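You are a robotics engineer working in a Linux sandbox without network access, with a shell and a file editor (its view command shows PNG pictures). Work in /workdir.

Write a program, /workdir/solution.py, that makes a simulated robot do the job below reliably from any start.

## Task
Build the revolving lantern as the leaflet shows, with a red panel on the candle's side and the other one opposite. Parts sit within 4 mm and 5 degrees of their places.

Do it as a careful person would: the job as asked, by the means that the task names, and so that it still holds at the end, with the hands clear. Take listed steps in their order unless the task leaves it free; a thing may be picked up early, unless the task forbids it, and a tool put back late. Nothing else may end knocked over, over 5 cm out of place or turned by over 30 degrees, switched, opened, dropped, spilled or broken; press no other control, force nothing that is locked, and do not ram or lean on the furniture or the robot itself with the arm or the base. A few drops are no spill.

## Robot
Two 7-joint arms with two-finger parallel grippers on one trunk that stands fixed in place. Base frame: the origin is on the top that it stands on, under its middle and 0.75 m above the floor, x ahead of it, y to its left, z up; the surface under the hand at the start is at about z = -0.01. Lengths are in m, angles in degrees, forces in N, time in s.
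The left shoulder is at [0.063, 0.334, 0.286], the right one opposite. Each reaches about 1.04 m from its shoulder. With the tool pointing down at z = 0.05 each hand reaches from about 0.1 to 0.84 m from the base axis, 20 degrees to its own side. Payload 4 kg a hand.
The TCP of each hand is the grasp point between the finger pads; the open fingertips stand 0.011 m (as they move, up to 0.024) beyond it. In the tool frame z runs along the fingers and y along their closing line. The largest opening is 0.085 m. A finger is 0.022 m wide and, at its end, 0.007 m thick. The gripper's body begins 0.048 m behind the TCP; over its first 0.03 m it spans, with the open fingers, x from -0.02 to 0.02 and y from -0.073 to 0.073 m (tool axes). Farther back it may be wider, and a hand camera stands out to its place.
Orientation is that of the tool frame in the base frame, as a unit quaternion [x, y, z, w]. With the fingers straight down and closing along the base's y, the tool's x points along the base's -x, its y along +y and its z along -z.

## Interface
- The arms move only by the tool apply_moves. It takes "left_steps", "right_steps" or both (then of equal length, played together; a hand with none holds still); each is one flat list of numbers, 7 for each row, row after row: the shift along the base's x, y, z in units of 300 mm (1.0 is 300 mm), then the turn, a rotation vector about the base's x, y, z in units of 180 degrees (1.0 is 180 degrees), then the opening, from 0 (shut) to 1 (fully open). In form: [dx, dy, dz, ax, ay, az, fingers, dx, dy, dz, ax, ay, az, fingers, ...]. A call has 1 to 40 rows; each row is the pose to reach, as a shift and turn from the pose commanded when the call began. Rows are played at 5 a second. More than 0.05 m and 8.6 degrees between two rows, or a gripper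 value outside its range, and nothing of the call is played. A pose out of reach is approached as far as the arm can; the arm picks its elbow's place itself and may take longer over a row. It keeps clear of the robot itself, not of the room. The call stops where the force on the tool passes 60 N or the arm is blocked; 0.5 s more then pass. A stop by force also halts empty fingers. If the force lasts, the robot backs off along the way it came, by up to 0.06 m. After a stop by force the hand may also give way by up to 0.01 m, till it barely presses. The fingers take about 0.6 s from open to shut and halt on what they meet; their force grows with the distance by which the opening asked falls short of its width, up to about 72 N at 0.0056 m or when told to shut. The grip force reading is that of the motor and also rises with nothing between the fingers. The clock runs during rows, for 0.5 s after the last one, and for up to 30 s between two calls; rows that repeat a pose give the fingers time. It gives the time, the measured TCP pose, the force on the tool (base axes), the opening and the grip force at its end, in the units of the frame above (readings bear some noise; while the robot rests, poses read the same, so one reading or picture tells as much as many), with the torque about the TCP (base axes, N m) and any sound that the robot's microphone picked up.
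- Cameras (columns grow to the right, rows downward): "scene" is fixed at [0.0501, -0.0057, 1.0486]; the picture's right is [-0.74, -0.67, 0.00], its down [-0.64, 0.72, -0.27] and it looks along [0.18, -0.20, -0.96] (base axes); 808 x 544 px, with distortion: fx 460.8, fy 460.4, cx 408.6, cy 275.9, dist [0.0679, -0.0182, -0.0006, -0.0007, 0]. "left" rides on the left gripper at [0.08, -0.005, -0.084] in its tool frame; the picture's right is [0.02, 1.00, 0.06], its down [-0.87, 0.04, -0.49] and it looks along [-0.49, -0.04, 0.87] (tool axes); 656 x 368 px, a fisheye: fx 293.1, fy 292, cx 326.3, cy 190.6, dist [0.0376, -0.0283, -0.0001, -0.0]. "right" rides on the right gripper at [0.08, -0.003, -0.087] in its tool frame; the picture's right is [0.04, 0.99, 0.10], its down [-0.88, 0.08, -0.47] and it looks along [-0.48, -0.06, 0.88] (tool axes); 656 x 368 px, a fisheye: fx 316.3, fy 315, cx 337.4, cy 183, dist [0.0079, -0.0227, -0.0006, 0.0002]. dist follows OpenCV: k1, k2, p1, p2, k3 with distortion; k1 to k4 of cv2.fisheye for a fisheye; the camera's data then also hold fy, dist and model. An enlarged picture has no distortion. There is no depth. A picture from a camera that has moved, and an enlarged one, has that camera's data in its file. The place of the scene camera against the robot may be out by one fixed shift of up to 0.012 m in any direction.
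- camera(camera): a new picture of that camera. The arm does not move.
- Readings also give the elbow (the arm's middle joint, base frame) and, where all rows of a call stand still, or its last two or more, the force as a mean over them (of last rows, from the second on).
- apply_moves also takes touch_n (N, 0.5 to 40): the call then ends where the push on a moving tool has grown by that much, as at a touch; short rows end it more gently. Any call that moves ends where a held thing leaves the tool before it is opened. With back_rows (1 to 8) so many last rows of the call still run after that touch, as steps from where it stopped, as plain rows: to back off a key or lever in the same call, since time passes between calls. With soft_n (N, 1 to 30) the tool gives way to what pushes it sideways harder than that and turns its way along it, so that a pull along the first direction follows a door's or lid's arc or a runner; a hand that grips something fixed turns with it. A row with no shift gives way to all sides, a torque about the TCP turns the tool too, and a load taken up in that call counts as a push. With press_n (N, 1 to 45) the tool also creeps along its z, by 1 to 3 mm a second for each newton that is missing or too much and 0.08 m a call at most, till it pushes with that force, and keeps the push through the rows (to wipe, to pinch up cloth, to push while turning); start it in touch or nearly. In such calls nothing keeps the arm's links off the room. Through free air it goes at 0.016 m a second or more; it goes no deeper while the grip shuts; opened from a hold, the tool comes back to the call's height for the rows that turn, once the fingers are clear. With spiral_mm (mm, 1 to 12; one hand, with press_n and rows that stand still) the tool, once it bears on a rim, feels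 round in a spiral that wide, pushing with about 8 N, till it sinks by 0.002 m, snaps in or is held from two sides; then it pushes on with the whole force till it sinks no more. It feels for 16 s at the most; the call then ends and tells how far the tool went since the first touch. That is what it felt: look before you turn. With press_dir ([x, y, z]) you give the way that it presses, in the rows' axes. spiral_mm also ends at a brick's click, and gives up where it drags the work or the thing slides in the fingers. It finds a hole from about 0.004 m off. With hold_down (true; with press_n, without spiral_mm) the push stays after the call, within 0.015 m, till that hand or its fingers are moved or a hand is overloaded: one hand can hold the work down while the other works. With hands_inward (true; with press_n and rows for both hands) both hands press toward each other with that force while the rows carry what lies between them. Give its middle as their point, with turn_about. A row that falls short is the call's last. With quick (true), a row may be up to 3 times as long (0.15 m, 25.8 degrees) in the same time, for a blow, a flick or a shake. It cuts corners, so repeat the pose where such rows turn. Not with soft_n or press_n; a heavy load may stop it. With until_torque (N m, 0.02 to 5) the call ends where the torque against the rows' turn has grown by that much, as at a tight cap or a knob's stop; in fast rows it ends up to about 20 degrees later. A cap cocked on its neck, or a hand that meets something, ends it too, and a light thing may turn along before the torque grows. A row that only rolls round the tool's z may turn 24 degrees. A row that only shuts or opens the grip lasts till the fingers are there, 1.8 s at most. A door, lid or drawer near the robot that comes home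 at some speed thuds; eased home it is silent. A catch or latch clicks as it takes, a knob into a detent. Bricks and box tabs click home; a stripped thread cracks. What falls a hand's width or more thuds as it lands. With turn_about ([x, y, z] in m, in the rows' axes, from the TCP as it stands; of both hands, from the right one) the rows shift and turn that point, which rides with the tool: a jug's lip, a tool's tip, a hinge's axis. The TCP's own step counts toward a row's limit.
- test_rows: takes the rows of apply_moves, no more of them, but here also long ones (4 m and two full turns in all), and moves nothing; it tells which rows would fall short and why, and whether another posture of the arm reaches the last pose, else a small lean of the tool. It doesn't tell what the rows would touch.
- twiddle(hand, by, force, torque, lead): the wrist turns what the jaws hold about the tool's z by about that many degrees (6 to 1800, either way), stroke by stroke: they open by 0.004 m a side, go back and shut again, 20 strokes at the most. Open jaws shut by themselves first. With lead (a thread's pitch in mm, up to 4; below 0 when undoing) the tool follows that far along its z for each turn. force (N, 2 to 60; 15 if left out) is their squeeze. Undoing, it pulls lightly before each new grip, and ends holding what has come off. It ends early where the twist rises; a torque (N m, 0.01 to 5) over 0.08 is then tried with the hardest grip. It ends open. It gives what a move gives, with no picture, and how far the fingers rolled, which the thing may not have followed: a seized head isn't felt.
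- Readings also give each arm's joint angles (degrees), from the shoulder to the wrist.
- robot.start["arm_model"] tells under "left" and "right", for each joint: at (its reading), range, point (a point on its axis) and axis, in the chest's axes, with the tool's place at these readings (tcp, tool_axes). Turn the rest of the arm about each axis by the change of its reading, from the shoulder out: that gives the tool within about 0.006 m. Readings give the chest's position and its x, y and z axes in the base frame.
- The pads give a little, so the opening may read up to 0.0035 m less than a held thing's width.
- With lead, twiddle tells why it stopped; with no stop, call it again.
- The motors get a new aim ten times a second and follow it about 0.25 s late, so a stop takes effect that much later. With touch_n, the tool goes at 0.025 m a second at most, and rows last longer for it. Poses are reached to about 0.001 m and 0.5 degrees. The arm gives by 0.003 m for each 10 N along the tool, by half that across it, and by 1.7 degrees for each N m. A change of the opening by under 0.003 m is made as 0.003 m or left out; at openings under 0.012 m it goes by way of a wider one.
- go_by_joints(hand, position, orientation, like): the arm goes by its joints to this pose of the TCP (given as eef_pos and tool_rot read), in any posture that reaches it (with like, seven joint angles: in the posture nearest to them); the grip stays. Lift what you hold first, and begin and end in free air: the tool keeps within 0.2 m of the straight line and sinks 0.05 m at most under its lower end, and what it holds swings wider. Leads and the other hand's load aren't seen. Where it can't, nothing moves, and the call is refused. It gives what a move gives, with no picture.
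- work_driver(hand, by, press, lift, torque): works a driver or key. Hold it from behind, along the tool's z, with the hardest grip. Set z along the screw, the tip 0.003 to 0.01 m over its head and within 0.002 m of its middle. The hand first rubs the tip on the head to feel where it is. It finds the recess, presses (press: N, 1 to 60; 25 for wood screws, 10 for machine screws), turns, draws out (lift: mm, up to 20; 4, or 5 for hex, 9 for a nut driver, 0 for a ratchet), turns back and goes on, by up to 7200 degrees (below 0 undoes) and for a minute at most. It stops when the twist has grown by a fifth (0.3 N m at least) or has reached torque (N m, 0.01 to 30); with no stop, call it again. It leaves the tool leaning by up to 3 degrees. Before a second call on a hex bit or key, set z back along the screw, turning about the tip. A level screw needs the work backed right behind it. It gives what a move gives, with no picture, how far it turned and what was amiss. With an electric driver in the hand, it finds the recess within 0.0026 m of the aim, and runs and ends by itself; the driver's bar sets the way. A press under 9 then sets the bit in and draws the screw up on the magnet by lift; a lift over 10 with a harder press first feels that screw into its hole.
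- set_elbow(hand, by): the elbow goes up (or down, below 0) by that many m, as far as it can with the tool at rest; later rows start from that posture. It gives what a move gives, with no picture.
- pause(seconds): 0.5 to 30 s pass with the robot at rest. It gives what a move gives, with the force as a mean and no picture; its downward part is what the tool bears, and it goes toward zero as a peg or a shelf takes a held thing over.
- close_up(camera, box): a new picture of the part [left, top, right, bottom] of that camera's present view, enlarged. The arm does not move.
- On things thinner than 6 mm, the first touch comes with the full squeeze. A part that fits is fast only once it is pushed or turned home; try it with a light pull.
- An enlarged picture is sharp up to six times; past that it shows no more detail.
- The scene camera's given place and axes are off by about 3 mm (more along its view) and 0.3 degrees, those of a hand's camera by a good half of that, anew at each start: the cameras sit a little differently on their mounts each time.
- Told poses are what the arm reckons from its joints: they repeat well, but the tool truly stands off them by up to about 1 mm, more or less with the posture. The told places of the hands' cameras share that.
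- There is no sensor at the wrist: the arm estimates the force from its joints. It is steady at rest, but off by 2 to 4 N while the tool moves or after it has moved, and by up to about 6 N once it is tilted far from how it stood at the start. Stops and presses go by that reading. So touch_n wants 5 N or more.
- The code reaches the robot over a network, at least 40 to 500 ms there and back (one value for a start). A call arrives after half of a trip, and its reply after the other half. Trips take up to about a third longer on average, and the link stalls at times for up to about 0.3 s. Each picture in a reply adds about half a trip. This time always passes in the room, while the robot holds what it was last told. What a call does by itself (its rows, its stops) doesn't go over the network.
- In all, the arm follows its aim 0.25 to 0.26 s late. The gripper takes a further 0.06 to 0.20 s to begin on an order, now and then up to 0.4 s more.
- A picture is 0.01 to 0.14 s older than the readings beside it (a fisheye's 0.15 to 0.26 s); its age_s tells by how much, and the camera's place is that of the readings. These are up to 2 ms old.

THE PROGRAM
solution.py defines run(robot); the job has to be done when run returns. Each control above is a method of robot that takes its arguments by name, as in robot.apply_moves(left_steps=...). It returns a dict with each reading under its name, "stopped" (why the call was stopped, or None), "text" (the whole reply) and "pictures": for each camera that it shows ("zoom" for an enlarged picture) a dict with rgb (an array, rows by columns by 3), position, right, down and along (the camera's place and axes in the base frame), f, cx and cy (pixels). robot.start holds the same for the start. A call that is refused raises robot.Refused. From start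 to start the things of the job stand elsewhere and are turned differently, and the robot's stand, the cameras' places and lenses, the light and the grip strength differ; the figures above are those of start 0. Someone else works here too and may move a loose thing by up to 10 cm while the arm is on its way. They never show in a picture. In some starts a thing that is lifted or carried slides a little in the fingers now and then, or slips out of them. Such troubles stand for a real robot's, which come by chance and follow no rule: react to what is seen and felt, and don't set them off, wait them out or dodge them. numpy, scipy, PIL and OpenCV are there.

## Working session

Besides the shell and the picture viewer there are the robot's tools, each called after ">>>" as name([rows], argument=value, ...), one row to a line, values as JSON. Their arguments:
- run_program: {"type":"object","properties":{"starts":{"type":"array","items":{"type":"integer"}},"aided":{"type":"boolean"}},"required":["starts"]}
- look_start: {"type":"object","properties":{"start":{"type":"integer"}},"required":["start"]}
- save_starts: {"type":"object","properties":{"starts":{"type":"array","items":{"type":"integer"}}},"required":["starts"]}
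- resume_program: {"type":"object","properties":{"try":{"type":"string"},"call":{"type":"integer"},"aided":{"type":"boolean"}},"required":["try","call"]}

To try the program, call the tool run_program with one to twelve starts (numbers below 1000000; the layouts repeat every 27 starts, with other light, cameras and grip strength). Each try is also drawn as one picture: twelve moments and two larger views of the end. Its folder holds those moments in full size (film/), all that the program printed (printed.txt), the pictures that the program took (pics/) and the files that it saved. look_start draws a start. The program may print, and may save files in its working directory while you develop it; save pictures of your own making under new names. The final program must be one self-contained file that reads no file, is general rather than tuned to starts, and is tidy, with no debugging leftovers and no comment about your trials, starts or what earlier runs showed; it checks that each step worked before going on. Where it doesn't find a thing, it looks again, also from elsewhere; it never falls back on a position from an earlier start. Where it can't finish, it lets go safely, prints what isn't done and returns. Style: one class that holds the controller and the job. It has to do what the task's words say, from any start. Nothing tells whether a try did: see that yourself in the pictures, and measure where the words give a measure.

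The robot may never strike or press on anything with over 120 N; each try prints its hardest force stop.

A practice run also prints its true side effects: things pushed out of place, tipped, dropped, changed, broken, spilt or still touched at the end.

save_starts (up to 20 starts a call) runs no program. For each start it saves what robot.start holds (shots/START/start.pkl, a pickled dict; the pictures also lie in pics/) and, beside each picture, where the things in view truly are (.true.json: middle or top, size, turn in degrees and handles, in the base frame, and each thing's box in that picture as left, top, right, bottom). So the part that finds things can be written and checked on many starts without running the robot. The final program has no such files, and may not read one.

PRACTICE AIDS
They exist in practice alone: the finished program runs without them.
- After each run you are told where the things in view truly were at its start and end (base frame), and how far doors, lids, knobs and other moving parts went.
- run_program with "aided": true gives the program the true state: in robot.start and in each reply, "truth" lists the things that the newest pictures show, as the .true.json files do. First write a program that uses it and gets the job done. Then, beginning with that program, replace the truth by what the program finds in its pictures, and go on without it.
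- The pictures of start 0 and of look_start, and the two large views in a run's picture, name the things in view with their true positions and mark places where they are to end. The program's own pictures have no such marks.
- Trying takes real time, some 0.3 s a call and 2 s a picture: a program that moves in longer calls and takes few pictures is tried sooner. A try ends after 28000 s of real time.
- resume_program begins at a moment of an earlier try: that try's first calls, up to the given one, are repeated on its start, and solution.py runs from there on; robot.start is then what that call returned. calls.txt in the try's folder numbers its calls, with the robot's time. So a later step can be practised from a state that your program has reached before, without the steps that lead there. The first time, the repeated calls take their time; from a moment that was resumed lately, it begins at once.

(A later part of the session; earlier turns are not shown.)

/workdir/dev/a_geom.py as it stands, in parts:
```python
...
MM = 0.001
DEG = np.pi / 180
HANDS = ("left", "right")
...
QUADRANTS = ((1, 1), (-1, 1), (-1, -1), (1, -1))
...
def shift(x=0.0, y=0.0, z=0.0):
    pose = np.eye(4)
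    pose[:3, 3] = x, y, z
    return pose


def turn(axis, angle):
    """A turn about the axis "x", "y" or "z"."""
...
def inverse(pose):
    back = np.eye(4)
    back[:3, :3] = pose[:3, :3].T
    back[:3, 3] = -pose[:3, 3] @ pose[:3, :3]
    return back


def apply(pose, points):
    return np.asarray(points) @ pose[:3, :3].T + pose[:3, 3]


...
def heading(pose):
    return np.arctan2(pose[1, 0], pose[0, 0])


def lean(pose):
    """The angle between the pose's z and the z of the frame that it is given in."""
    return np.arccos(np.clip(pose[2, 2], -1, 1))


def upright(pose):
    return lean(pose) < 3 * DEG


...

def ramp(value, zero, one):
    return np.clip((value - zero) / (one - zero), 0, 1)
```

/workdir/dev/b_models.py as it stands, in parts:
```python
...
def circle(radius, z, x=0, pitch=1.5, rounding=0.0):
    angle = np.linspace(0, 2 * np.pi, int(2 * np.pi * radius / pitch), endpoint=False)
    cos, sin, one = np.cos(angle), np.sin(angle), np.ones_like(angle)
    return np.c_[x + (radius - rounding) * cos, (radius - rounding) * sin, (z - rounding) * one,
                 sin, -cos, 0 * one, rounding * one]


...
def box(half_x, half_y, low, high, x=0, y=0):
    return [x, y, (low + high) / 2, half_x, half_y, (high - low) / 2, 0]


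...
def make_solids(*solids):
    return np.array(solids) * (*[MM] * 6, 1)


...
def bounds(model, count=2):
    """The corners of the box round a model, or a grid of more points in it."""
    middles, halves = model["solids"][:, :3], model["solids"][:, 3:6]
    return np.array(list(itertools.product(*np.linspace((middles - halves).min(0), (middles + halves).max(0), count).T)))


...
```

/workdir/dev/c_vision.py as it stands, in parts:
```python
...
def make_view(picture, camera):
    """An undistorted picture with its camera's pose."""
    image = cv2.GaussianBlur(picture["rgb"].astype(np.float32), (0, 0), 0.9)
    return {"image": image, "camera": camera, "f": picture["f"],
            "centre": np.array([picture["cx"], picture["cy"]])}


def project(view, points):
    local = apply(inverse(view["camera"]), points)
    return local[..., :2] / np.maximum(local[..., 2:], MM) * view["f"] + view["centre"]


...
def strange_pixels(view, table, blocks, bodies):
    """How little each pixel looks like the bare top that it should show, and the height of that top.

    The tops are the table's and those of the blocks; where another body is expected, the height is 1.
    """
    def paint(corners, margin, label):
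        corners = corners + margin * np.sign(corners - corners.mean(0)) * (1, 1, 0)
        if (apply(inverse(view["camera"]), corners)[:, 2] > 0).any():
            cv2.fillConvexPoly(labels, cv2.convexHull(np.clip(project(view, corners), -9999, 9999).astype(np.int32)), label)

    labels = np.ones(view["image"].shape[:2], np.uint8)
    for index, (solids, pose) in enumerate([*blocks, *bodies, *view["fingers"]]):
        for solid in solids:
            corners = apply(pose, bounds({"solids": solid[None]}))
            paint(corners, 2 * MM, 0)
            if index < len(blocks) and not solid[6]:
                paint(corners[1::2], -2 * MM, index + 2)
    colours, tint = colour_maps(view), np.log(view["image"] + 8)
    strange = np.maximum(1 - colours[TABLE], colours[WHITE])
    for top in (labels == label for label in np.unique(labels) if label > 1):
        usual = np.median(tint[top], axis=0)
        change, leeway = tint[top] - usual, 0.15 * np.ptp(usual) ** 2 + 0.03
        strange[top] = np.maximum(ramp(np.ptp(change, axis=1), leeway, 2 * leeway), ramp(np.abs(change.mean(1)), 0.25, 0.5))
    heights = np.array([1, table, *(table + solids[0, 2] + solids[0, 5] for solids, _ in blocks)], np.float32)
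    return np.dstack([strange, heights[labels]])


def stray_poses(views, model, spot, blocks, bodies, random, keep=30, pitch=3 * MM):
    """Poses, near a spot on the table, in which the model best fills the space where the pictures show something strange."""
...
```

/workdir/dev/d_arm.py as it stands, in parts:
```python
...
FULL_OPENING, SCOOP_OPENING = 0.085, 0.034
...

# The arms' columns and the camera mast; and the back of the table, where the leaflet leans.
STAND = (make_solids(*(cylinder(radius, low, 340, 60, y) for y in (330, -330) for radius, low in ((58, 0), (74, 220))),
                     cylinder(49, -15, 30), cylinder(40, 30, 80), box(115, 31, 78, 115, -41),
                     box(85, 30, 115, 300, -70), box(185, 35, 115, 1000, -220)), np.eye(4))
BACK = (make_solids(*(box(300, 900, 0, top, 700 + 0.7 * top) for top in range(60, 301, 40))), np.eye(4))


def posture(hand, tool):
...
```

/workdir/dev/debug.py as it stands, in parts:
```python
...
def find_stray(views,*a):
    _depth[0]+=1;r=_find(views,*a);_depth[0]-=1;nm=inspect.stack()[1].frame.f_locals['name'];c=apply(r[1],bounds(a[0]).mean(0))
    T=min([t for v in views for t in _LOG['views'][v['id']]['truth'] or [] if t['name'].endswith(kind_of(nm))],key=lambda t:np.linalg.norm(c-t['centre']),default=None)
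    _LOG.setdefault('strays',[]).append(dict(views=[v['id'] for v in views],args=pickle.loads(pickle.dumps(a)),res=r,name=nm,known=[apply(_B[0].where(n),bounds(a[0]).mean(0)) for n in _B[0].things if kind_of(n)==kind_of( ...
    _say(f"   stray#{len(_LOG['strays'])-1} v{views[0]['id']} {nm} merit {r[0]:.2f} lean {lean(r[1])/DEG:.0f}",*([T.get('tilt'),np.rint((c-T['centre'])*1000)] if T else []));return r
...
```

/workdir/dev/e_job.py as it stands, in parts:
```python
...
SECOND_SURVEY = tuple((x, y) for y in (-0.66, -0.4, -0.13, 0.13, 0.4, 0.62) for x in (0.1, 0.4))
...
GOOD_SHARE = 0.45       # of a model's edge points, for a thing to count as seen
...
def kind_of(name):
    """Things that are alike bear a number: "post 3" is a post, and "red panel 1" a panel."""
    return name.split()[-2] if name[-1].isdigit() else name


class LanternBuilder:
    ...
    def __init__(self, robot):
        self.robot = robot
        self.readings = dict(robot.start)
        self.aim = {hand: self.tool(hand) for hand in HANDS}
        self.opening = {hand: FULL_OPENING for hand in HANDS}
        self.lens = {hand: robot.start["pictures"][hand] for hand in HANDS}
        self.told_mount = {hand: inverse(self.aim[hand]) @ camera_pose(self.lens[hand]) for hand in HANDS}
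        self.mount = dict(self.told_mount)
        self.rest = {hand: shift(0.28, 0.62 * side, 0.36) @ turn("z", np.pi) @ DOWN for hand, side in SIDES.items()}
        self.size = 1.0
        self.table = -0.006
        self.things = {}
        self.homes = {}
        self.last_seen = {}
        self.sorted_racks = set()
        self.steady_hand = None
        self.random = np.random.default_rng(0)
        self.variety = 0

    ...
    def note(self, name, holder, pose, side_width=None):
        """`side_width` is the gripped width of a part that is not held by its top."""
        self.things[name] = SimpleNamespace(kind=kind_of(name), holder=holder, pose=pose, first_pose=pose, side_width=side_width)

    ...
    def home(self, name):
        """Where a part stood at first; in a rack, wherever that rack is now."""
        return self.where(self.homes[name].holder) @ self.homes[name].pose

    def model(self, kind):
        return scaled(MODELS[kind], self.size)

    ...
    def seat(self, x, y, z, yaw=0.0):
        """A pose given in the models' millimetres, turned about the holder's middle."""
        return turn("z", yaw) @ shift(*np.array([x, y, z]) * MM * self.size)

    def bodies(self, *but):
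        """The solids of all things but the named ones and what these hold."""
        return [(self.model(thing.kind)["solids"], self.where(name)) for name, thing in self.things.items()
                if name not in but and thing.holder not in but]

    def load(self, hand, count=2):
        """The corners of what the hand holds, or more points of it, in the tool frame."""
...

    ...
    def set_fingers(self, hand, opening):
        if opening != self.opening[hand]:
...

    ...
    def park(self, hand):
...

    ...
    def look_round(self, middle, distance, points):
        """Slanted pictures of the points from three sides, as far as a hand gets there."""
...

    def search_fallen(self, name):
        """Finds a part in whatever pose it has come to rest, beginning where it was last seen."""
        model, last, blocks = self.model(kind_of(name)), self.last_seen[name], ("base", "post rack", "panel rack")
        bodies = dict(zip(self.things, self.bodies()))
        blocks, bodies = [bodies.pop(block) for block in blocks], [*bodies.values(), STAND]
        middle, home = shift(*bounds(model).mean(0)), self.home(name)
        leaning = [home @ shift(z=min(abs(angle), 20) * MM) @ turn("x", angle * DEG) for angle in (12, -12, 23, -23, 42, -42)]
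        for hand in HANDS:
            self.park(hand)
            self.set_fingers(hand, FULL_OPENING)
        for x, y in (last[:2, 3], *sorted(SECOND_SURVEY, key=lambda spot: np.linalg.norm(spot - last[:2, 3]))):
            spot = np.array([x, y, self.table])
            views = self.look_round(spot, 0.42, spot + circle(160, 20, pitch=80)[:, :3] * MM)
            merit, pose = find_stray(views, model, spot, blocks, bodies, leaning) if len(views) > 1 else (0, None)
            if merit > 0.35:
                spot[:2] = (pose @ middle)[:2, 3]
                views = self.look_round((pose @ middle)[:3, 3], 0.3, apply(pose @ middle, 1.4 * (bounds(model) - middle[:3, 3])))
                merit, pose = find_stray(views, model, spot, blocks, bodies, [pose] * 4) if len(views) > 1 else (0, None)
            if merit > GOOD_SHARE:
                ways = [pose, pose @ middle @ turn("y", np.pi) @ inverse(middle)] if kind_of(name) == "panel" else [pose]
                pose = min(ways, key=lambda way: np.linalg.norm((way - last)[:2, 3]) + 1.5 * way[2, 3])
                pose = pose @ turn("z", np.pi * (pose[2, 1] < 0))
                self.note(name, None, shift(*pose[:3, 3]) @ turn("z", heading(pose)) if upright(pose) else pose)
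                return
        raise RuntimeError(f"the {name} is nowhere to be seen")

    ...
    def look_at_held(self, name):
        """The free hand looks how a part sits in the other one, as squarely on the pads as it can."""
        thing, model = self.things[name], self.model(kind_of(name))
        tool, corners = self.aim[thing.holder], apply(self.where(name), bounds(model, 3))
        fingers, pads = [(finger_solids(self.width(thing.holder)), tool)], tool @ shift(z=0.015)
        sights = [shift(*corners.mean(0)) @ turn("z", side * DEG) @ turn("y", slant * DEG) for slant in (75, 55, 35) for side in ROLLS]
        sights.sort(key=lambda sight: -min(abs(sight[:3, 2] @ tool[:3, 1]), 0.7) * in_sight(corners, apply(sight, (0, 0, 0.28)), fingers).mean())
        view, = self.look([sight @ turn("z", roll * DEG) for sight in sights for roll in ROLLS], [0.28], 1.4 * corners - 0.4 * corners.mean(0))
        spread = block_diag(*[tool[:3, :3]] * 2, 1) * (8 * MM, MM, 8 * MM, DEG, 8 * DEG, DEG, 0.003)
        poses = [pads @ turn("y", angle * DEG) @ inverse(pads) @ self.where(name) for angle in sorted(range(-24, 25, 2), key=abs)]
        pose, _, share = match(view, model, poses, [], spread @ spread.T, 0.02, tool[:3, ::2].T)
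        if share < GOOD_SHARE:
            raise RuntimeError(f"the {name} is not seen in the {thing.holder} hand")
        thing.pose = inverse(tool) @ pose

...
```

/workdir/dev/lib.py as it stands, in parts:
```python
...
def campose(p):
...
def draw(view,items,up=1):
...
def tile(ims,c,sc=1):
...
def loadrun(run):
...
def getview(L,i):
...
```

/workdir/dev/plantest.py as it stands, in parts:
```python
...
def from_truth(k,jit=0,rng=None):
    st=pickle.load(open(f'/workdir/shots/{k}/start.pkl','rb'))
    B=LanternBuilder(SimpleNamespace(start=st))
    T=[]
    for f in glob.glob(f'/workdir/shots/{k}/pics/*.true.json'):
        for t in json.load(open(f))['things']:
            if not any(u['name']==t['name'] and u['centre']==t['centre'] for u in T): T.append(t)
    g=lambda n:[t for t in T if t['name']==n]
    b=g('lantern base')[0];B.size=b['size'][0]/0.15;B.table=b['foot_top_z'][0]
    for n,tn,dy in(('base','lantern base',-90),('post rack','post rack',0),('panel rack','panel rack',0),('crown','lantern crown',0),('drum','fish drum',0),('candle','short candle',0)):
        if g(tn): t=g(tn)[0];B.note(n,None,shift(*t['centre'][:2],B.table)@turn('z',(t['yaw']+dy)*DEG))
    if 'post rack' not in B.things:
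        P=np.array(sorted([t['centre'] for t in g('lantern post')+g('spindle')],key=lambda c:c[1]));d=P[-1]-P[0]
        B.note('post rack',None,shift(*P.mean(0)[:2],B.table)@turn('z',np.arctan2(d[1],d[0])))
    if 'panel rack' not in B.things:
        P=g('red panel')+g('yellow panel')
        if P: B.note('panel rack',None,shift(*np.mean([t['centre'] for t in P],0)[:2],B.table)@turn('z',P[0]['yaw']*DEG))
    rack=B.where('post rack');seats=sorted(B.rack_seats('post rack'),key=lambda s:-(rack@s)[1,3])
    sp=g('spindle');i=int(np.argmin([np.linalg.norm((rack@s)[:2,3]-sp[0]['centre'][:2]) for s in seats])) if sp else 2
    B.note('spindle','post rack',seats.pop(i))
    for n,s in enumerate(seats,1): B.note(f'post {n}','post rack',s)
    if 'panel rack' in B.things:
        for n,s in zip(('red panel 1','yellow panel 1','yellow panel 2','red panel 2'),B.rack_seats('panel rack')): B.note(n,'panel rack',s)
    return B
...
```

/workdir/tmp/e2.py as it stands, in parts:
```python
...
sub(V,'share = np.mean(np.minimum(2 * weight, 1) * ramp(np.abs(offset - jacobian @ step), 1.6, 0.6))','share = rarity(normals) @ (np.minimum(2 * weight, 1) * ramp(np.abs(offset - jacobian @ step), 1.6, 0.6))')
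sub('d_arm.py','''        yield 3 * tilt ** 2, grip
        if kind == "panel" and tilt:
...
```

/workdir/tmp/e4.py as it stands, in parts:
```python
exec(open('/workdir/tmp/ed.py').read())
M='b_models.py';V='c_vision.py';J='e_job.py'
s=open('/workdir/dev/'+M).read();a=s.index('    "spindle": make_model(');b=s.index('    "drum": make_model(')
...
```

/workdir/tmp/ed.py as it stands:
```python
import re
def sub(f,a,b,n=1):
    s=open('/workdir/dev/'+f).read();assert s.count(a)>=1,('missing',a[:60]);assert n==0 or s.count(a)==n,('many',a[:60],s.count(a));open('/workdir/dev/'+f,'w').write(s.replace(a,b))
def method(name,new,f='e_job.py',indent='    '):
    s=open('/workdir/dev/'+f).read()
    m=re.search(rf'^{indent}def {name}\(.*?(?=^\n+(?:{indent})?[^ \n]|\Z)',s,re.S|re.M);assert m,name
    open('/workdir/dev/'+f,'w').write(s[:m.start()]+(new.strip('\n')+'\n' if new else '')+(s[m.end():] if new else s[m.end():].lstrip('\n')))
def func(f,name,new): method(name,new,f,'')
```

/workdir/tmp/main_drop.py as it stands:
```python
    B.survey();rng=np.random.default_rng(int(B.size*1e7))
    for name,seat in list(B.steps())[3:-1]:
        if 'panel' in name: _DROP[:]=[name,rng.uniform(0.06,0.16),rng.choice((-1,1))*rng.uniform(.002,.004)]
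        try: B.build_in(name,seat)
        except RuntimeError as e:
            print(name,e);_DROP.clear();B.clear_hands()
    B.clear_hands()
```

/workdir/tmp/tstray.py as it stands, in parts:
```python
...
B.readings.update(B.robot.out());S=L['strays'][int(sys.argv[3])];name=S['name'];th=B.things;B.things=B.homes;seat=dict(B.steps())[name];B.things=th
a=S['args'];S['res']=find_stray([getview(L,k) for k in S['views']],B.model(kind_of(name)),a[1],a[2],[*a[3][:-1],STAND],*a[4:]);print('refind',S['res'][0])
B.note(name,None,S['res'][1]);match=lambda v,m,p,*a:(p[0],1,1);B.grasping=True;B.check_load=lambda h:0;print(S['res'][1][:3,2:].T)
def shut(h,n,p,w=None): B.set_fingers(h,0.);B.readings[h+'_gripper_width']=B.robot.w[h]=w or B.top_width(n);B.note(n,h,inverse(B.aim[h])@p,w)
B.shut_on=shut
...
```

```bash
cd /workdir && cat > tmp/m2.py <<'EOF'
exec(open('/workdir/dev/lib.py').read())
L=loadrun('027_start91');S=L['strays'][0];V=[getview(L,k) for k in S['views']];m,spot,blocks,bodies=S['args'][:4];bodies=[*bodies[:-1],STAND];print(spot)
ims=[]
for v in V:
    s=strange_pixels(v,spot[2],blocks,bodies);im=draw(v,[])//2;im[...,2]+=(127*s[...,0]).astype(np.uint8);im[...,0]+=(127*(s[...,1]>.9)).astype(np.uint8);ims.append(im)
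cv2.imwrite('/workdir/tmp/a.png',tile(ims,3,.5))
P=stray_poses(V,m,spot,blocks,bodies,np.random.default_rng(0));print([np.rint(apply(p,bounds(m).mean(0))*1000).astype(int).tolist()+[round(lean(p)/DEG)] for p in P[::3]])
g=shift(.041,-.053,.009)@turn('z',-111*DEG)@turn('y',90*DEG)@shift(*-bounds(m).mean(0));r=find_stray(V,m,spot,blocks,bodies,[g]);print(r[0],apply(r[1],bounds(m).mean(0)))
EOF
python3 tmp/m2.py
```

```text
[ 0.12  -0.029 -0.001]
[[-48, -102, 70, 65], [-48, -102, 73, 61], [-38, -99, 80, 56], [-48, -101, 68, 79], [-51, -102, 65, 76], [-49, -109, 67, 100], [-50, -103, 74, 121], [-29, -108, 98, 148], [-47, -104, 74, 58], [-46, -101, 80, 61]]
0.5983224263457576 [ 0.04  -0.052  0.009]
```

View /workdir/tmp/a.png

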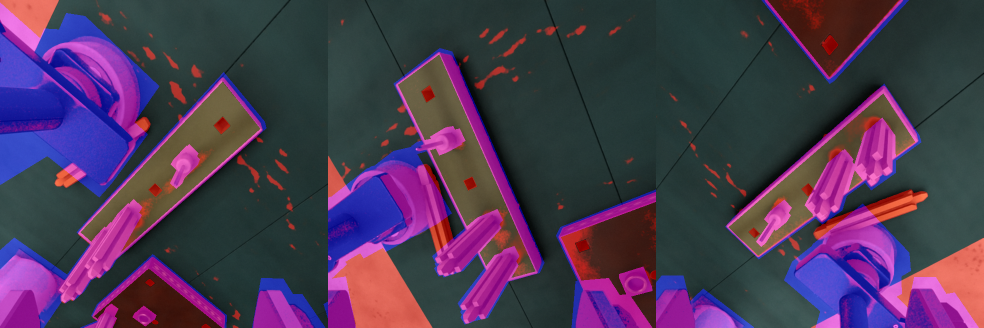

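```bash
cd /workdir && cat > tmp/e1.py <<'EOF'
exec(open('/workdir/tmp/ed.py').read())
sub('d_arm.py',"# The arms' columns and the camera mast; and the back of the table, where the leaflet leans.","# The arms' columns and the camera mast; the back of the table, where the leaflet leans; and past its near edge.")
sub('d_arm.py','''range(60, 301, 40))), np.eye(4))
''','''range(60, 301, 40))), np.eye(4))
OFF_TABLE = (make_solids(*(box(150, 100, -30, -15, -205, y) for y in range(-800, 801, 200))), np.eye(4))
''')
sub('e_job.py','[*bodies.values(), STAND]','[*bodies.values(), OFF_TABLE, STAND]')
sub('c_vision.py','''            corners = apply(pose, bounds({"solids": solid[None]}))
''','''            outline = circle(1, 0, pitch=0.4)[:, :2] if solid[6] else QUADRANTS
            corners = apply(pose, solid[:3] + solid[3:6] * [(x, y, z) for x, y in outline for z in (-1, 1)])
''')
EOF
grep -q "OFF_TABLE" dev/d_arm.py || python3 tmp/e1.py
sed -i 's/\[\*a\[3\]\[:-1\],STAND\]/[*a[3][:-1],OFF_TABLE,STAND]/' tmp/tstray.py
python3 - <<'EOF'
s=open('/workdir/tmp/tstray.py').read()
if 'FLIP' not in s:
    s=s.replace("B.note(name,None,S['res'][1])","P=S['res'][1];FLIP=shift(*bounds(B.model(kind_of(name))).mean(0))\nif 'panel' in name and P[2,2]<-.5: P=P@FLIP@turn('y',np.pi)@inverse(FLIP)\nB.note(name,None,P@turn('z',np.pi*(P[2,1]<0)))");open('/workdir/tmp/tstray.py','w').write(s)
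exec(open('/workdir/dev/lib.py').read())
out=[]
for k in range(14):
    p=pickle.load(open(f'/workdir/shots/{k}/start.pkl','rb'))['pictures']['scene'];v=make_view(p,campose(p));r=[]
    for y in (-.17,.17):
        xs=np.arange(-.16,.0,.002);px=np.rint(project(v,np.c_[xs,0*xs+y,0*xs-.006])).astype(int);c=v['image'][np.clip(px[:,1],0,543),px[:,0],0];r.append(round(xs[np.argmin(np.diff(c))]*1000))
    out.append(r)
print(out)
EOF
export OMP_NUM_THREADS=1 OPENBLAS_NUM_THREADS=1; python3 tmp/tstray.py 027_start91 65 0 > tmp/h1.txt 2>&1 & python3 tmp/tstray.py 027_start116 261 3 > tmp/h2.txt 2>&1; wait; tail -n 12 tmp/h1.txt tmp/h2.txt | cut -c1-200
```

```text
[[-78, -78], [-42, -74], [-64, -88], [-56, -128], [-58, -56], [-130, -46], [-54, -120], [-92, -128], [-100, -88], [-10, -60], [-92, -154], [-76, -104], [-70, -72], [-58, -84]]
==> tmp/h1.txt <==
refind 0.5985014085476213
[[-0.319 -0.948  0.   ]
 [ 0.058 -0.001  0.008]]
the fingers had no room to take the post 2; trying again
['J[ 66  12  65 432]']

==> tmp/h2.txt <==
refind 0.8954508392353169
[[ 0.397 -0.068 -0.916]
 [ 0.244 -0.418  0.121]]
['J[ 70  10 565 247]', 'ye:r59', '(J)', '(J)', 'L[ 45   9  79 231]', 'J[ 97   8 186  -1]']
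```

```bash
cd /workdir && cat > tmp/e1.py <<'EOF'
exec(open('/workdir/tmp/ed.py').read())
method('search_fallen','''
    def search_round(self, name, x, y, ignored):
        """The pose of a lost part near a spot, seen from afar and again from close by; None if it isn't there."""
        model, spot = self.model(kind_of(name)), np.array([x, y, self.table])
        bodies = dict(zip(self.things, self.bodies()))
        blocks = [bodies.pop(block) for block in ("base", "post rack", "panel rack")]
        bodies = [*bodies.values(), *ignored, STAND]
        guesses = [self.home(name) @ shift(z=min(abs(angle), 20) * MM) @ turn("x", angle * DEG)
                   for angle in (12, -12, 23, -23, 42, -42)]
        points = spot + circle(160, 20, pitch=80)[:, :3] * MM
        for distance, enough in ((0.42, 0.3), (0.3, GOOD_SHARE)):
            views = self.look_round(points.mean(0), distance, points)
            merit, pose = find_stray(views, model, spot, blocks, bodies, guesses) if len(views) > 1 else (0, None)
            if merit < enough:
                return None
            guesses, points = [pose] * 4, widened(apply(pose, bounds(model)))
            spot[:2] = points.mean(0)[:2]
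        return pose

    def search_fallen(self, name):
        """Finds a part in whatever pose it has come to rest, beginning where it was last seen."""
        for hand in HANDS:
            self.park(hand)
            self.set_fingers(hand, FULL_OPENING)
        last = self.last_seen[name][:2, 3]
        spots = [last, last, *sorted(SECOND_SURVEY, key=lambda spot: np.linalg.norm(spot - last))]
        for index, spot in enumerate(spots):
            pose = self.search_round(name, *spot, [] if index == 1 else [OFF_TABLE])
            if pose is not None:
                break
        else:
            raise RuntimeError(f"the {name} is nowhere to be seen")
        if kind_of(name) == "panel":
            ends = (pose, pose @ self.seat(0, 0, 108) @ turn("y", np.pi))
            pose = min(ends, key=lambda foot: np.linalg.norm(foot[:2, 3] - last) + 1.5 * foot[2, 3])
            pose = pose @ turn("z", np.pi * (pose[2, 1] < 0))
        self.note(name, None, shift(*pose[:3, 3]) @ turn("z", heading(pose)) if upright(pose) else pose)
''')
sub('a_geom.py','''def ramp(''','''def widened(points):
    return 1.4 * points - 0.4 * points.mean(0)


def ramp(''')
sub('e_job.py','1.4 * corners - 0.4 * corners.mean(0))','widened(corners))')
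EOF
grep -q "def search_round" dev/e_job.py || python3 tmp/e1.py; awk 'length>120{print FILENAME":"FNR":"$0}' dev/[a-z]_*.py | sed 's/^dev\///' | cut -c1-175
```

```text
b_models.py:53:    return {"edges": model["edges"] * (factor, factor, factor, 1, 1, 1, factor), "solids": model["solids"] * (*[factor] * 6, 1)}
b_models.py:75:    return np.array(list(itertools.product(*np.linspace((middles - halves).min(0), (middles + halves).max(0), count).T)))
b_models.py:96:    "post rack": make_model([rectangle(125, 30, DECK, pitch=2), rectangle(125, 30, 0, pitch=6)], [box(125, 30, 0, DECK)]),
b_models.py:118:        [box(51, 0.3, 0, 108), box(51, 1.8, 0, 6), box(51, 1.8, 102, 108), *(box(3, 1.8, 0, 108, x) for x in (48, -48))]),
b_models.py:139:HANDLING = {kind: SimpleNamespace(width=width * MM, pad_end=pad_end * MM, entry=entry * MM, guided=guided * MM, symmetry=symmetry)
b_models.py:151:    """How a thing looks on the table: the same after `period` degrees, with probes (x, y, z, colour) on and round it."""
b_models.py:152:    probes = [np.c_[edge[:, :3] * MM, np.full(len(edge), shade)] for shade, edges in ((colour, inside), (TABLE, outside))
b_models.py:161:                           [rectangle(140, 45, 14, pitch=40), *(line((x, -30, DECK), (x, 30, DECK), 10) for x in (-142, 142))]),
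b_models.py:164:                       [rectangle(84, 84, 4, pitch=40), *(rectangle(8, 8, 4, 28 * i, 28 * j, 16) for i, j in QUADRANTS)]),
c_vision.py:135:                                   None, cv2.INTER_LINEAR, borderMode=cv2.BORDER_REPLICATE) for aside in (-1.5, 0, 1.5)])
c_vision.py:152:    push = np.c_[normals, -(normals * local[:, :2]).sum(1) / local[:, 2]] @ view["camera"][:3, :3].T * view["f"] / local[:, 2:]
c_vision.py:177:        jacobian, (offset, weight, worth) = np.c_[rows[:, :7], block_diag(*(table[:, :3] for table in tables))], rows[:, 7:].T
c_vision.py:192:    return max((fit([view], model, start, bodies, spread, poses[0], reach) for start, reach in starts), key=lambda result: result[2])
c_vision.py:220:                levels[k, colour] = cv2.remap(colour_maps(view)[colour], pixels, None, cv2.INTER_LINEAR, borderValue=0.5)
c_vision.py:241:            cv2.fillConvexPoly(labels, cv2.convexHull(np.clip(project(view, corners), -9999, 9999).astype(np.int32)), label)
c_vision.py:256:        strange[top] = np.maximum(ramp(np.ptp(change, axis=1), leeway, 2 * leeway), ramp(np.abs(change.mean(1)), 0.25, 0.5))
c_vision.py:262:    """Poses, near a spot on the table, in which the model best fills the space where the pictures show something strange."""
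c_vision.py:296:    return [nudged(np.eye(4), np.r_[place, spin]) @ shift(*-middle) for place, spin in zip(places[:keep], turns.as_rotvec())]
c_vision.py:310:    return (ramp(rooms.min(), 3 * MM, 0.015) + ramp(heights.min(), -2 * MM, -0.01) + ramp((rooms < -2 * MM).mean(), 0.2, 0.7)
c_vision.py:342:        poses = [nudged(best[1] @ middle @ turn(axis, angle * DEG), random.normal(size=6) * step * (1, 1, 1, 12, 12, 12))
c_vision.py:343:                 @ inverse(middle) for axis, angle in (("z", 0), ("x", 180), ("z", 30), ("z", -30), ("y", 180), ("y", 90)) * 3]
d_arm.py:49:    return np.inf if margin.min() < 2.5 * DEG else (ramp(margin, np.array([40, 20, 20, 14, 40, 14, 40]) * DEG, 0) ** 2).sum()
d_arm.py:64:        path = [nudged(nudged(start, np.r_[bow * np.sin(np.pi * part), 0, 0, part * tilt]), part * np.r_[way, 0, 0, spin])
d_arm.py:127:    for tilt in np.array([0, 12, -12, 24, -24, 36, -36, 46, -46, 54, -54] if standing else [36, -36, 46, -46, 56, -56]) * DEG:
d_arm.py:156:    """The ways to get a pad under a raised edge of a panel that lies with its y up, and to tip it up about the edge across.
d_arm.py:161:    for edge, along, roll, angle, depth in itertools.product((0, 90, -90), range(-36, 37, 12), (0, 180), (20, 30, 40, 50), (10, 16)):
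e_job.py:70:        self.things[name] = SimpleNamespace(kind=kind_of(name), holder=holder, pose=pose, first_pose=pose, side_width=side_width)
e_job.py:93:        """The model of a thing with all that stands in it; what stands loosely in a rack only hides the rack's edges."""
e_job.py:119:        """The poses that lift fingers and load into free air: straight up, and then away from an arm's column if one is near."""
e_job.py:127:        top = next((z for z in heights if clearance(np.array([[*tool[:2, 3], z, 0.02]]), bodies) < 0), self.table + 0.02)
e_job.py:140:        """How awkward these tool poses are for the arm, give or take `variety`; infinite if it can't take one of them."""
e_job.py:145:            other_arm = arm_balls(other, (self.aim if other == self.steady_hand else self.rest)[other], self.width(other))
e_job.py:161:            cost = self.cost(hand, [low, hover, *self.way_out(hover, apply(inverse(grip), corners), name)], width + PLAY, obstacles)
e_job.py:165:                cost += 0.2 * self.cost(hand, [low], width, obstacles) + 4 * unseen ** 3 + 0.06 * way + 10 * low[2, 1] ** 2
e_job.py:197:            tools = [pose @ under, pose @ under @ shift(z=-0.04), pose @ tipped @ grip, shift(z=0.2) @ pose @ tipped @ grip]
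e_job.py:198:            plans.append((cost + self.cost(hand, tools, SCOOP_OPENING, obstacles) + grip[2, 0], hand, under, tipped, grip))
e_job.py:282:        """How near the arm and its load come to anything on a path: 0 far from it, over BLOCKED where they run into it."""
e_job.py:286:            balls = np.vstack([arm_balls(hand, tool, self.width(hand)), np.c_[apply(tool, load), np.full(len(load), 0.01)]])
e_job.py:299:            halts = [self.raised(hand, nudged(pose, self.random.normal((0.02, 0, 0.02, 0, 0, 0), (0.07, 0.07, 0.05, 0.2, 0.2, 0.3))))
e_job.py:310:        ways = [(self.risk(hand, path) + 0.002 * len(path), path) for path in level_paths(hand, start, end)] if loaded else []
e_job.py:322:        """Goes up into free air and across to above the goal; unless it is kept steady, the other arm first makes room."""
e_job.py:369:                                          for name, thing in self.things.items() if name in names or thing.holder in names]))
e_job.py:406:                return self.look([spot @ turn("y", slant * DEG) @ turn("z", roll * DEG) for slant in slants for roll in rolls],
e_job.py:415:                views += self.look([shift(*middle) @ turn("z", (side + aside) * DEG) @ turn("y", slant * DEG) @ turn("z", roll * DEG)
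e_job.py:416:                                    for slant in (24, 12, 0) for aside in (0, 25, -25) for roll in ROLLS], [distance], points)
e_job.py:442:        """Finds a loose thing that stands: in the pictures at hand, else from above its last place, else from all round."""
e_job.py:502:        poses = [nudged(last, np.array([0, 0, 0, 0, 0, yaw])) for yaw in sorted(np.linspace(-twist, twist, 2 * count + 1) / 2, key=abs)]
e_job.py:511:        return self.look([middle @ turn("x", slant * DEG) @ turn("z", roll * DEG) for slant in slants for roll in ROLLS],
e_job.py:557:        paper = np.array(list(itertools.product((-36, -31, -26, 26, 31, 36), (-2, 2), range(20, 94, 4)))) * MM * self.size
e_job.py:676:        view = self.approach(hand, thing.holder or name, lambda: backed_off(self.where(name) @ grip, self.where(name), top + 0.015))
e_job.py:695:        pose, solids, obstacles, options = self.where(name), self.model(kind_of(name))["solids"], self.obstacles(name), []
e_job.py:709:                effort = self.cost(hand, [tool, way @ tool, *self.way_out(shift(z=0.03) @ tool, self.load(hand))], 0, obstacles)
e_job.py:724:        plans = [(cost + self.best_turn(taker, name, goal, grip)[0], grip) for cost, grip in grips(thing.kind, self.size, True)]
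e_job.py:732:                effort = self.cost(taker, [tool @ meeting, tool @ meeting @ shift(z=-0.08)], self.top_width(name) + PLAY, obstacles,
e_job.py:734:                options.append((cost + effort + self.cost(giver, [tool, tool @ shift(z=-0.08)], thing.side_width, obstacles), tool))
e_job.py:742:        sights = [shift(*corners.mean(0)) @ turn("z", side * DEG) @ turn("y", slant * DEG) for slant in (75, 55, 35) for side in ROLLS]
e_job.py:743:        sights.sort(key=lambda sight: -min(abs(sight[:3, 2] @ tool[:3, 1]), 0.7) * in_sight(corners, apply(sight, (0, 0, 0.28)), fingers).mean())
e_job.py:744:        view, = self.look([sight @ turn("z", roll * DEG) for sight in sights for roll in ROLLS], [0.28], widened(corners))
e_job.py:746:        poses = [pads @ turn("y", angle * DEG) @ inverse(pads) @ self.where(name) for angle in sorted(range(-24, 25, 2), key=abs)]
e_job.py:779:        poses = [rack, *(shift(z=lift) @ rack @ seat @ turn("y", angle * DEG) @ inverse(seat) for angle in (0, 1.3, -1.3, 2.6, -2.6))]
e_job.py:789:        """Picks a grip on a tight part, and a pose in which the other hand's shut fingers bear on the rack beside it."""
e_job.py:910:        """Does an action; where it did not work, applies the remedy and does it again, in other ways if a trouble recurs."""
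```

```bash
cd /workdir && wc -l dev/[a-z]_*.py && awk 'length>120 {print FILENAME": "FNR": "length}' dev/[a-z]_*.py | wc -l && cat mk.sh && cat tmp/testdrop.sh
```

```text
   89 dev/a_geom.py
  169 dev/b_models.py
  344 dev/c_vision.py
  169 dev/d_arm.py
 1000 dev/e_job.py
 1771 total
62
#!/bin/bash
# usage: mk.sh final | mk.sh 'python body of MAIN(B)'
cd /workdir; cat dev/[a-z]_*.py > solution.py
if [ "$1" != final ]; then cat dev/debug.py >> solution.py; printf 'def MAIN(B):\n%s\n' "${1:-    B.run()}" >> solution.py; fi
python3 -m py_compile solution.py
./mk.sh "$(cat tmp/main_drop.py)"; sed -i 's/tries=8/tries=5/; s/print(f"{trouble}; trying again")/pass/; s/key=lambda spot: np.linalg.norm(spot - last\[:2, 3\])))/key=lambda spot: np.linalg.norm(spot - last[:2, 3])))[:2]/' solution.py
```

```bash
cd /workdir && cat dev/a_geom.py dev/b_models.py
```

```text
"""Builds the revolving lantern: spindle and candle, drum, posts, panels, crown.

Every part has a small model of edges and solids. The hand cameras find a part by its colour,
and fitting the model's edges to an enlarged picture gives its pose, on the table or in the hand.
"""
import itertools
from contextlib import contextmanager, suppress
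from functools import partial
from types import SimpleNamespace

import cv2
import numpy as np
from scipy.linalg import block_diag
from scipy.spatial.transform import Rotation

MM = 0.001
DEG = np.pi / 180
HANDS = ("left", "right")
OTHER = {"left": "right", "right": "left"}
QUADRANTS = ((1, 1), (-1, 1), (-1, -1), (1, -1))


# ---------------------------------------------------------------- poses (4 x 4 matrices)

def shift(x=0.0, y=0.0, z=0.0):
    pose = np.eye(4)
    pose[:3, 3] = x, y, z
    return pose


def turn(axis, angle):
    """A turn about the axis "x", "y" or "z"."""
    i, j = {"x": (1, 2), "y": (2, 0), "z": (0, 1)}[axis]
    pose = np.eye(4)
    pose[i, i] = pose[j, j] = np.cos(angle)
    pose[j, i] = np.sin(angle)
    pose[i, j] = -pose[j, i]
    return pose


def inverse(pose):
    back = np.eye(4)
    back[:3, :3] = pose[:3, :3].T
    back[:3, 3] = -pose[:3, 3] @ pose[:3, :3]
    return back


def apply(pose, points):
    return np.asarray(points) @ pose[:3, :3].T + pose[:3, 3]


def nudged(pose, step):
    """The pose shifted by step[:3] and turned about its own origin by step[3:], in base axes."""
    moved = pose.copy()
    moved[:3, :3] = Rotation.from_rotvec(step[3:]).as_matrix() @ pose[:3, :3]
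    moved[:3, 3] += step[:3]
    return moved


def step_between(start, end):
    spin = Rotation.from_matrix(end[:3, :3] @ start[:3, :3].T).as_rotvec()
    return np.r_[end[:3, 3] - start[:3, 3], spin]


def heading(pose):
    return np.arctan2(pose[1, 0], pose[0, 0])


def lean(pose):
    """The angle between the pose's z and the z of the frame that it is given in."""
    return np.arccos(np.clip(pose[2, 2], -1, 1))


def upright(pose):
    return lean(pose) < 3 * DEG


def unit(vectors):
    return vectors / np.maximum(np.linalg.norm(vectors, axis=-1, keepdims=True), 1e-12)


def widened(points):
    return 1.4 * points - 0.4 * points.mean(0)


def ramp(value, zero, one):
    return np.clip((value - zero) / (one - zero), 0, 1)


# ---------------------------------------------------------------- models of the parts (mm)
# An edge point is (x, y, z, its direction, radius); with a radius it stands for the outline of a
# rod round that line. A solid is (its middle, its half sizes, 1 for an upright cylinder or 0 for a box).

CORNER = 56.1       # the posts' places, from the middle of the base
CUP = 21            # the candle cup's place along the base's x
DECK = 28           # the height of the base and of the post rack


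def line(start, end, pitch=3.0, radius=0.0):
    start, end = np.array(start, float), np.array(end, float)
    count = max(2, int(np.linalg.norm(end - start) / pitch))
    places = start + (end - start) * (np.arange(count)[:, None] + 0.75) / (count + 0.5)
    return np.c_[places, np.tile([*unit(end - start), radius], (count, 1))]


def rectangle(half_x, half_y, z, x=0, y=0, pitch=3.0):
    corners = [(x + i * half_x, y + j * half_y, z) for i, j in QUADRANTS]
    return np.vstack([line(corners[k - 1], corners[k], pitch) for k in range(4)])


def uprights(half_x, half_y, low, high, pitch=3.0):
    return np.vstack([line((i * half_x, j * half_y, low), (i * half_x, j * half_y, high), pitch) for i, j in QUADRANTS])


def circle(radius, z, x=0, pitch=1.5, rounding=0.0):
    angle = np.linspace(0, 2 * np.pi, int(2 * np.pi * radius / pitch), endpoint=False)
    cos, sin, one = np.cos(angle), np.sin(angle), np.ones_like(angle)
    return np.c_[x + (radius - rounding) * cos, (radius - rounding) * sin, (z - rounding) * one,
                 sin, -cos, 0 * one, rounding * one]


def rod(radius, low, high, pitch=1.5):
    return np.vstack([line((0, 0, low), (0, 0, high), pitch, side * radius) for side in (1, -1)])


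def flower(y, z):
    """The outlines of the eight petals that are printed on a panel."""
    petal = np.array([(0, 0, 6), (5.2, 0, 17.5), (0, 0, 28), (-5.2, 0, 17.5)])
    petals = [apply(shift(0, y, z) @ turn("y", angle * DEG), petal) for angle in range(0, 360, 45)]
    return np.vstack([line(corners[k - 1], corners[k], 3.5) for corners in petals for k in range(4)])


def box(half_x, half_y, low, high, x=0, y=0):
    return [x, y, (low + high) / 2, half_x, half_y, (high - low) / 2, 0]


def cylinder(radius, low, high, x=0, y=0):
    return [x, y, (low + high) / 2, radius, radius, (high - low) / 2, 1]


def scaled(model, factor):
    return {"edges": model["edges"] * (factor, factor, factor, 1, 1, 1, factor), "solids": model["solids"] * (*[factor] * 6, 1)}


def make_solids(*solids):
    return np.array(solids) * (*[MM] * 6, 1)


def make_model(edges, solids):
    return scaled({"edges": np.vstack(edges), "solids": np.array(solids)}, MM)


def joined(model, other, pose):
    """The model together with another one that stands on it, turned by whole right angles."""
    edges, solids = other["edges"].copy(), other["solids"].copy()
    edges[:, :3], edges[:, 3:6] = apply(pose, edges[:, :3]), edges[:, 3:6] @ pose[:3, :3].T
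    solids[:, :3], solids[:, 3:6] = apply(pose, solids[:, :3]), solids[:, 3:6] @ np.abs(pose[:3, :3].T)
    return {"edges": np.vstack([model["edges"], edges]), "solids": np.vstack([model["solids"], solids])}


def bounds(model, count=2):
    """The corners of the box round a model, or a grid of more points in it."""
    middles, halves = model["solids"][:, :3], model["solids"][:, 3:6]
    return np.array(list(itertools.product(*np.linspace((middles - halves).min(0), (middles + halves).max(0), count).T)))


def distances(points, bodies):
    """How far each point is from the nearest of the bodies, pairs of solids and pose; below 0 inside one."""
    least = np.full(len(points), np.inf)
    for solids, pose in bodies:
        away = np.abs(apply(inverse(pose), points)[:, None] - solids[:, :3])
        is_round = solids[:, 6] > 0
        away[:, is_round, 0], away[:, is_round, 1] = np.hypot(away[:, is_round, 0], away[:, is_round, 1]), 0
        away -= solids[:, 3:6]
        least = np.minimum(least, (np.linalg.norm(np.maximum(away, 0), axis=2) + np.minimum(away.max(2), 0)).min(1))
    return least


MODELS = {
    "base": make_model(
        [rectangle(75, 75, DECK), rectangle(75, 75, 0, pitch=8), circle(5.5, DECK),
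         circle(10.4, DECK + 10, CUP), circle(7.45, DECK + 8.7, CUP),
         *(rectangle(5.8, 5.8, DECK, i * CORNER, j * CORNER, 2.5) for i, j in QUADRANTS)],
        [box(75, 75, 0, DECK), cylinder(10.4, DECK, DECK + 8.7, CUP)]),
    "post rack": make_model([rectangle(125, 30, DECK, pitch=2), rectangle(125, 30, 0, pitch=6)], [box(125, 30, 0, DECK)]),
    "panel rack": make_model([rectangle(65, 80, 24, pitch=2), rectangle(65, 80, 0, pitch=6)], [box(65, 80, 0, 24)]),
    "candle": make_model(
        [rod(7, 1, 30.5, 1), circle(7, 0, pitch=1), circle(7, 31.6, pitch=1), rod(0.6, 32, 35, 0.5)],
        [cylinder(7, 0, 31.6), cylinder(0.6, 31.6, 35.5)]),
    "spindle": make_model(
        [rod(8, 1, 18, 1), circle(8, 0, pitch=1), rod(2, 24, 64, 2), rod(5, -19, -1),
         circle(5, -20.4, pitch=0.8), circle(3.6, -22, pitch=0.8)],
        [cylinder(3.6, -22, 0), cylinder(5, -20.4, 22), cylinder(8, 0, 19), cylinder(2, 22, 70)]),
    "drum": make_model(
        [circle(36, 0, pitch=2), circle(36, 32, pitch=3), rod(36, 2, 30, 3), rod(7, 37, 50, 1),
         circle(7, 54, pitch=1, rounding=3)],
        [cylinder(36, 0, 32), cylinder(7, 32, 51), cylinder(4, 51, 54)]),
    "post": make_model(
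        [uprights(9, 9, 0, 110, 5), uprights(9, 2.4, 0, 104, 8), uprights(2.4, 9, 0, 104, 8),
         uprights(4, 4, 111, 119, 2), uprights(5.5, 5.5, -19, 0, 2), rectangle(2, 2, 125, pitch=1.2),
         *(line((9 * i, 9 * j, z), (x * i, y * j, z), 1.1)
           for i, j in QUADRANTS for x, y in ((9, 4.4), (4.4, 9)) for z in (0, 110))],
        [box(5.5, 5.5, -22, 0), box(9, 9, 0, 110), box(4, 4, 110, 119), box(2, 2, 119, 125)]),
    "panel": make_model(
        [rectangle(51, 1.8, 108), rectangle(51, 1.8, 0), uprights(51, 1.8, 0, 108), flower(0.3, 54), flower(-0.3, 54),
         *(line((x, -1.2, z), (x, 1.2, z), 0.3) for x in (-51, 51) for z in (0, 108))],
        [box(51, 0.3, 0, 108), box(51, 1.8, 0, 6), box(51, 1.8, 102, 108), *(box(3, 1.8, 0, 108, x) for x in (48, -48))]),
    "panel's top bar": make_model(
        [*(line((16 * i, 1.6 * j, 108), (50 * i, 1.6 * j, 108), 2) for i, j in QUADRANTS),
         *(line((x, -1.1, 108), (x, 1.1, 108), 0.3) for x in (-51, -45, 45, 51))],
        [box(51, 1.6, 102, 108)]),
    "crown": make_model(
        [rectangle(72, 72, 8), rectangle(72, 72, 0, pitch=6),
         *(rectangle(20, 20, 8, 26 * i, 26 * j, 4) for i, j in QUADRANTS),
         *(rectangle(5, 5, 8, i * CORNER, j * CORNER, 2.5) for i, j in QUADRANTS)],
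        [*(box(72, half, 0, 8, y=at) for half, at in ((13, -59), (6, 0), (13, 59))),
         *(box(half, 72, 0, 8, x=at) for half, at in ((13, -59), (6, 0), (13, 59))), cylinder(11.7, 8, 40)]),
}

# The light side faces of the fully open finger pads, in the tool frame.
PADS = make_model([*(line((11, side * y, -24), (11, side * y, 4), 1.5) for side in (1, -1) for y in (44, 49.1)),
                   *(line((11, side * 44.8, z), (11, side * 48.3, z), 0.3) for side in (1, -1) for z in (-26.5, 7.6))],
                  [box(11, 2.5, -26.5, 7.6, y=side * 46.55) for side in (1, -1)])

# How each kind of part is handled (mm): the width that is gripped, the height on the part down to which
# the pads reach, the heights over its seat at which it first meets it and from which the seat guides it,
# and in how many turns it looks the same.
HANDLING = {kind: SimpleNamespace(width=width * MM, pad_end=pad_end * MM, entry=entry * MM, guided=guided * MM, symmetry=symmetry)
            for kind, (width, pad_end, entry, guided, symmetry) in {
                "candle": (14, 13.5, 10, 5.5, 24), "spindle": (4, 46, 22, 12, 24), "drum": (14, 38.5, 37, 5, 24),
                "post": (18, 86, 22, 12, 4), "panel": (3.6, 84, 125, 14, 2), "crown": (23.5, 13, 15, 5, 4)}.items()}

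# Where a part that has fallen over can be taken from the side (mm): its width there, and heights on it.
SIDE_HOLDS = {"candle": (14, (-1.5,)), "spindle": (16, (9,)), "post": (18, (14, 34, 54)), "panel": (3.6, (30, 50))}

TABLE, WARM, RED, GOLD, WHITE = range(5)


def colouring(period, colour, inside, outside):
    """How a thing looks on the table: the same after `period` degrees, with probes (x, y, z, colour) on and round it."""
    probes = [np.c_[edge[:, :3] * MM, np.full(len(edge), shade)] for shade, edges in ((colour, inside), (TABLE, outside))
              for edge in edges]
    return period, np.vstack(probes)


COLOURINGS = {
    "base": colouring(90, RED, [rectangle(68, 68, DECK, pitch=30), rectangle(36, 36, DECK, pitch=24)],
                      [rectangle(92, 92, 14, pitch=36)]),
    "post rack": colouring(180, WARM, [rectangle(118, 23, DECK, pitch=22)],
                           [rectangle(140, 45, 14, pitch=40), *(line((x, -30, DECK), (x, 30, DECK), 10) for x in (-142, 142))]),
    "panel rack": colouring(180, WARM, [rectangle(59, 73, 24, pitch=22)], [rectangle(80, 95, 12, pitch=28)]),
    "crown": colouring(90, RED, [rectangle(59, 59, 8, pitch=20)],
                       [rectangle(84, 84, 4, pitch=40), *(rectangle(8, 8, 4, 28 * i, 28 * j, 16) for i, j in QUADRANTS)]),
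    "drum": colouring(0, GOLD, [circle(28, 33, pitch=10), circle(16, 33, pitch=10)], [circle(54, 16, pitch=18)]),
    "candle": colouring(0, WHITE, [circle(3.5, 32, pitch=2.7)], [circle(15, 26, pitch=9), circle(26, 16, pitch=14)]),
}
```

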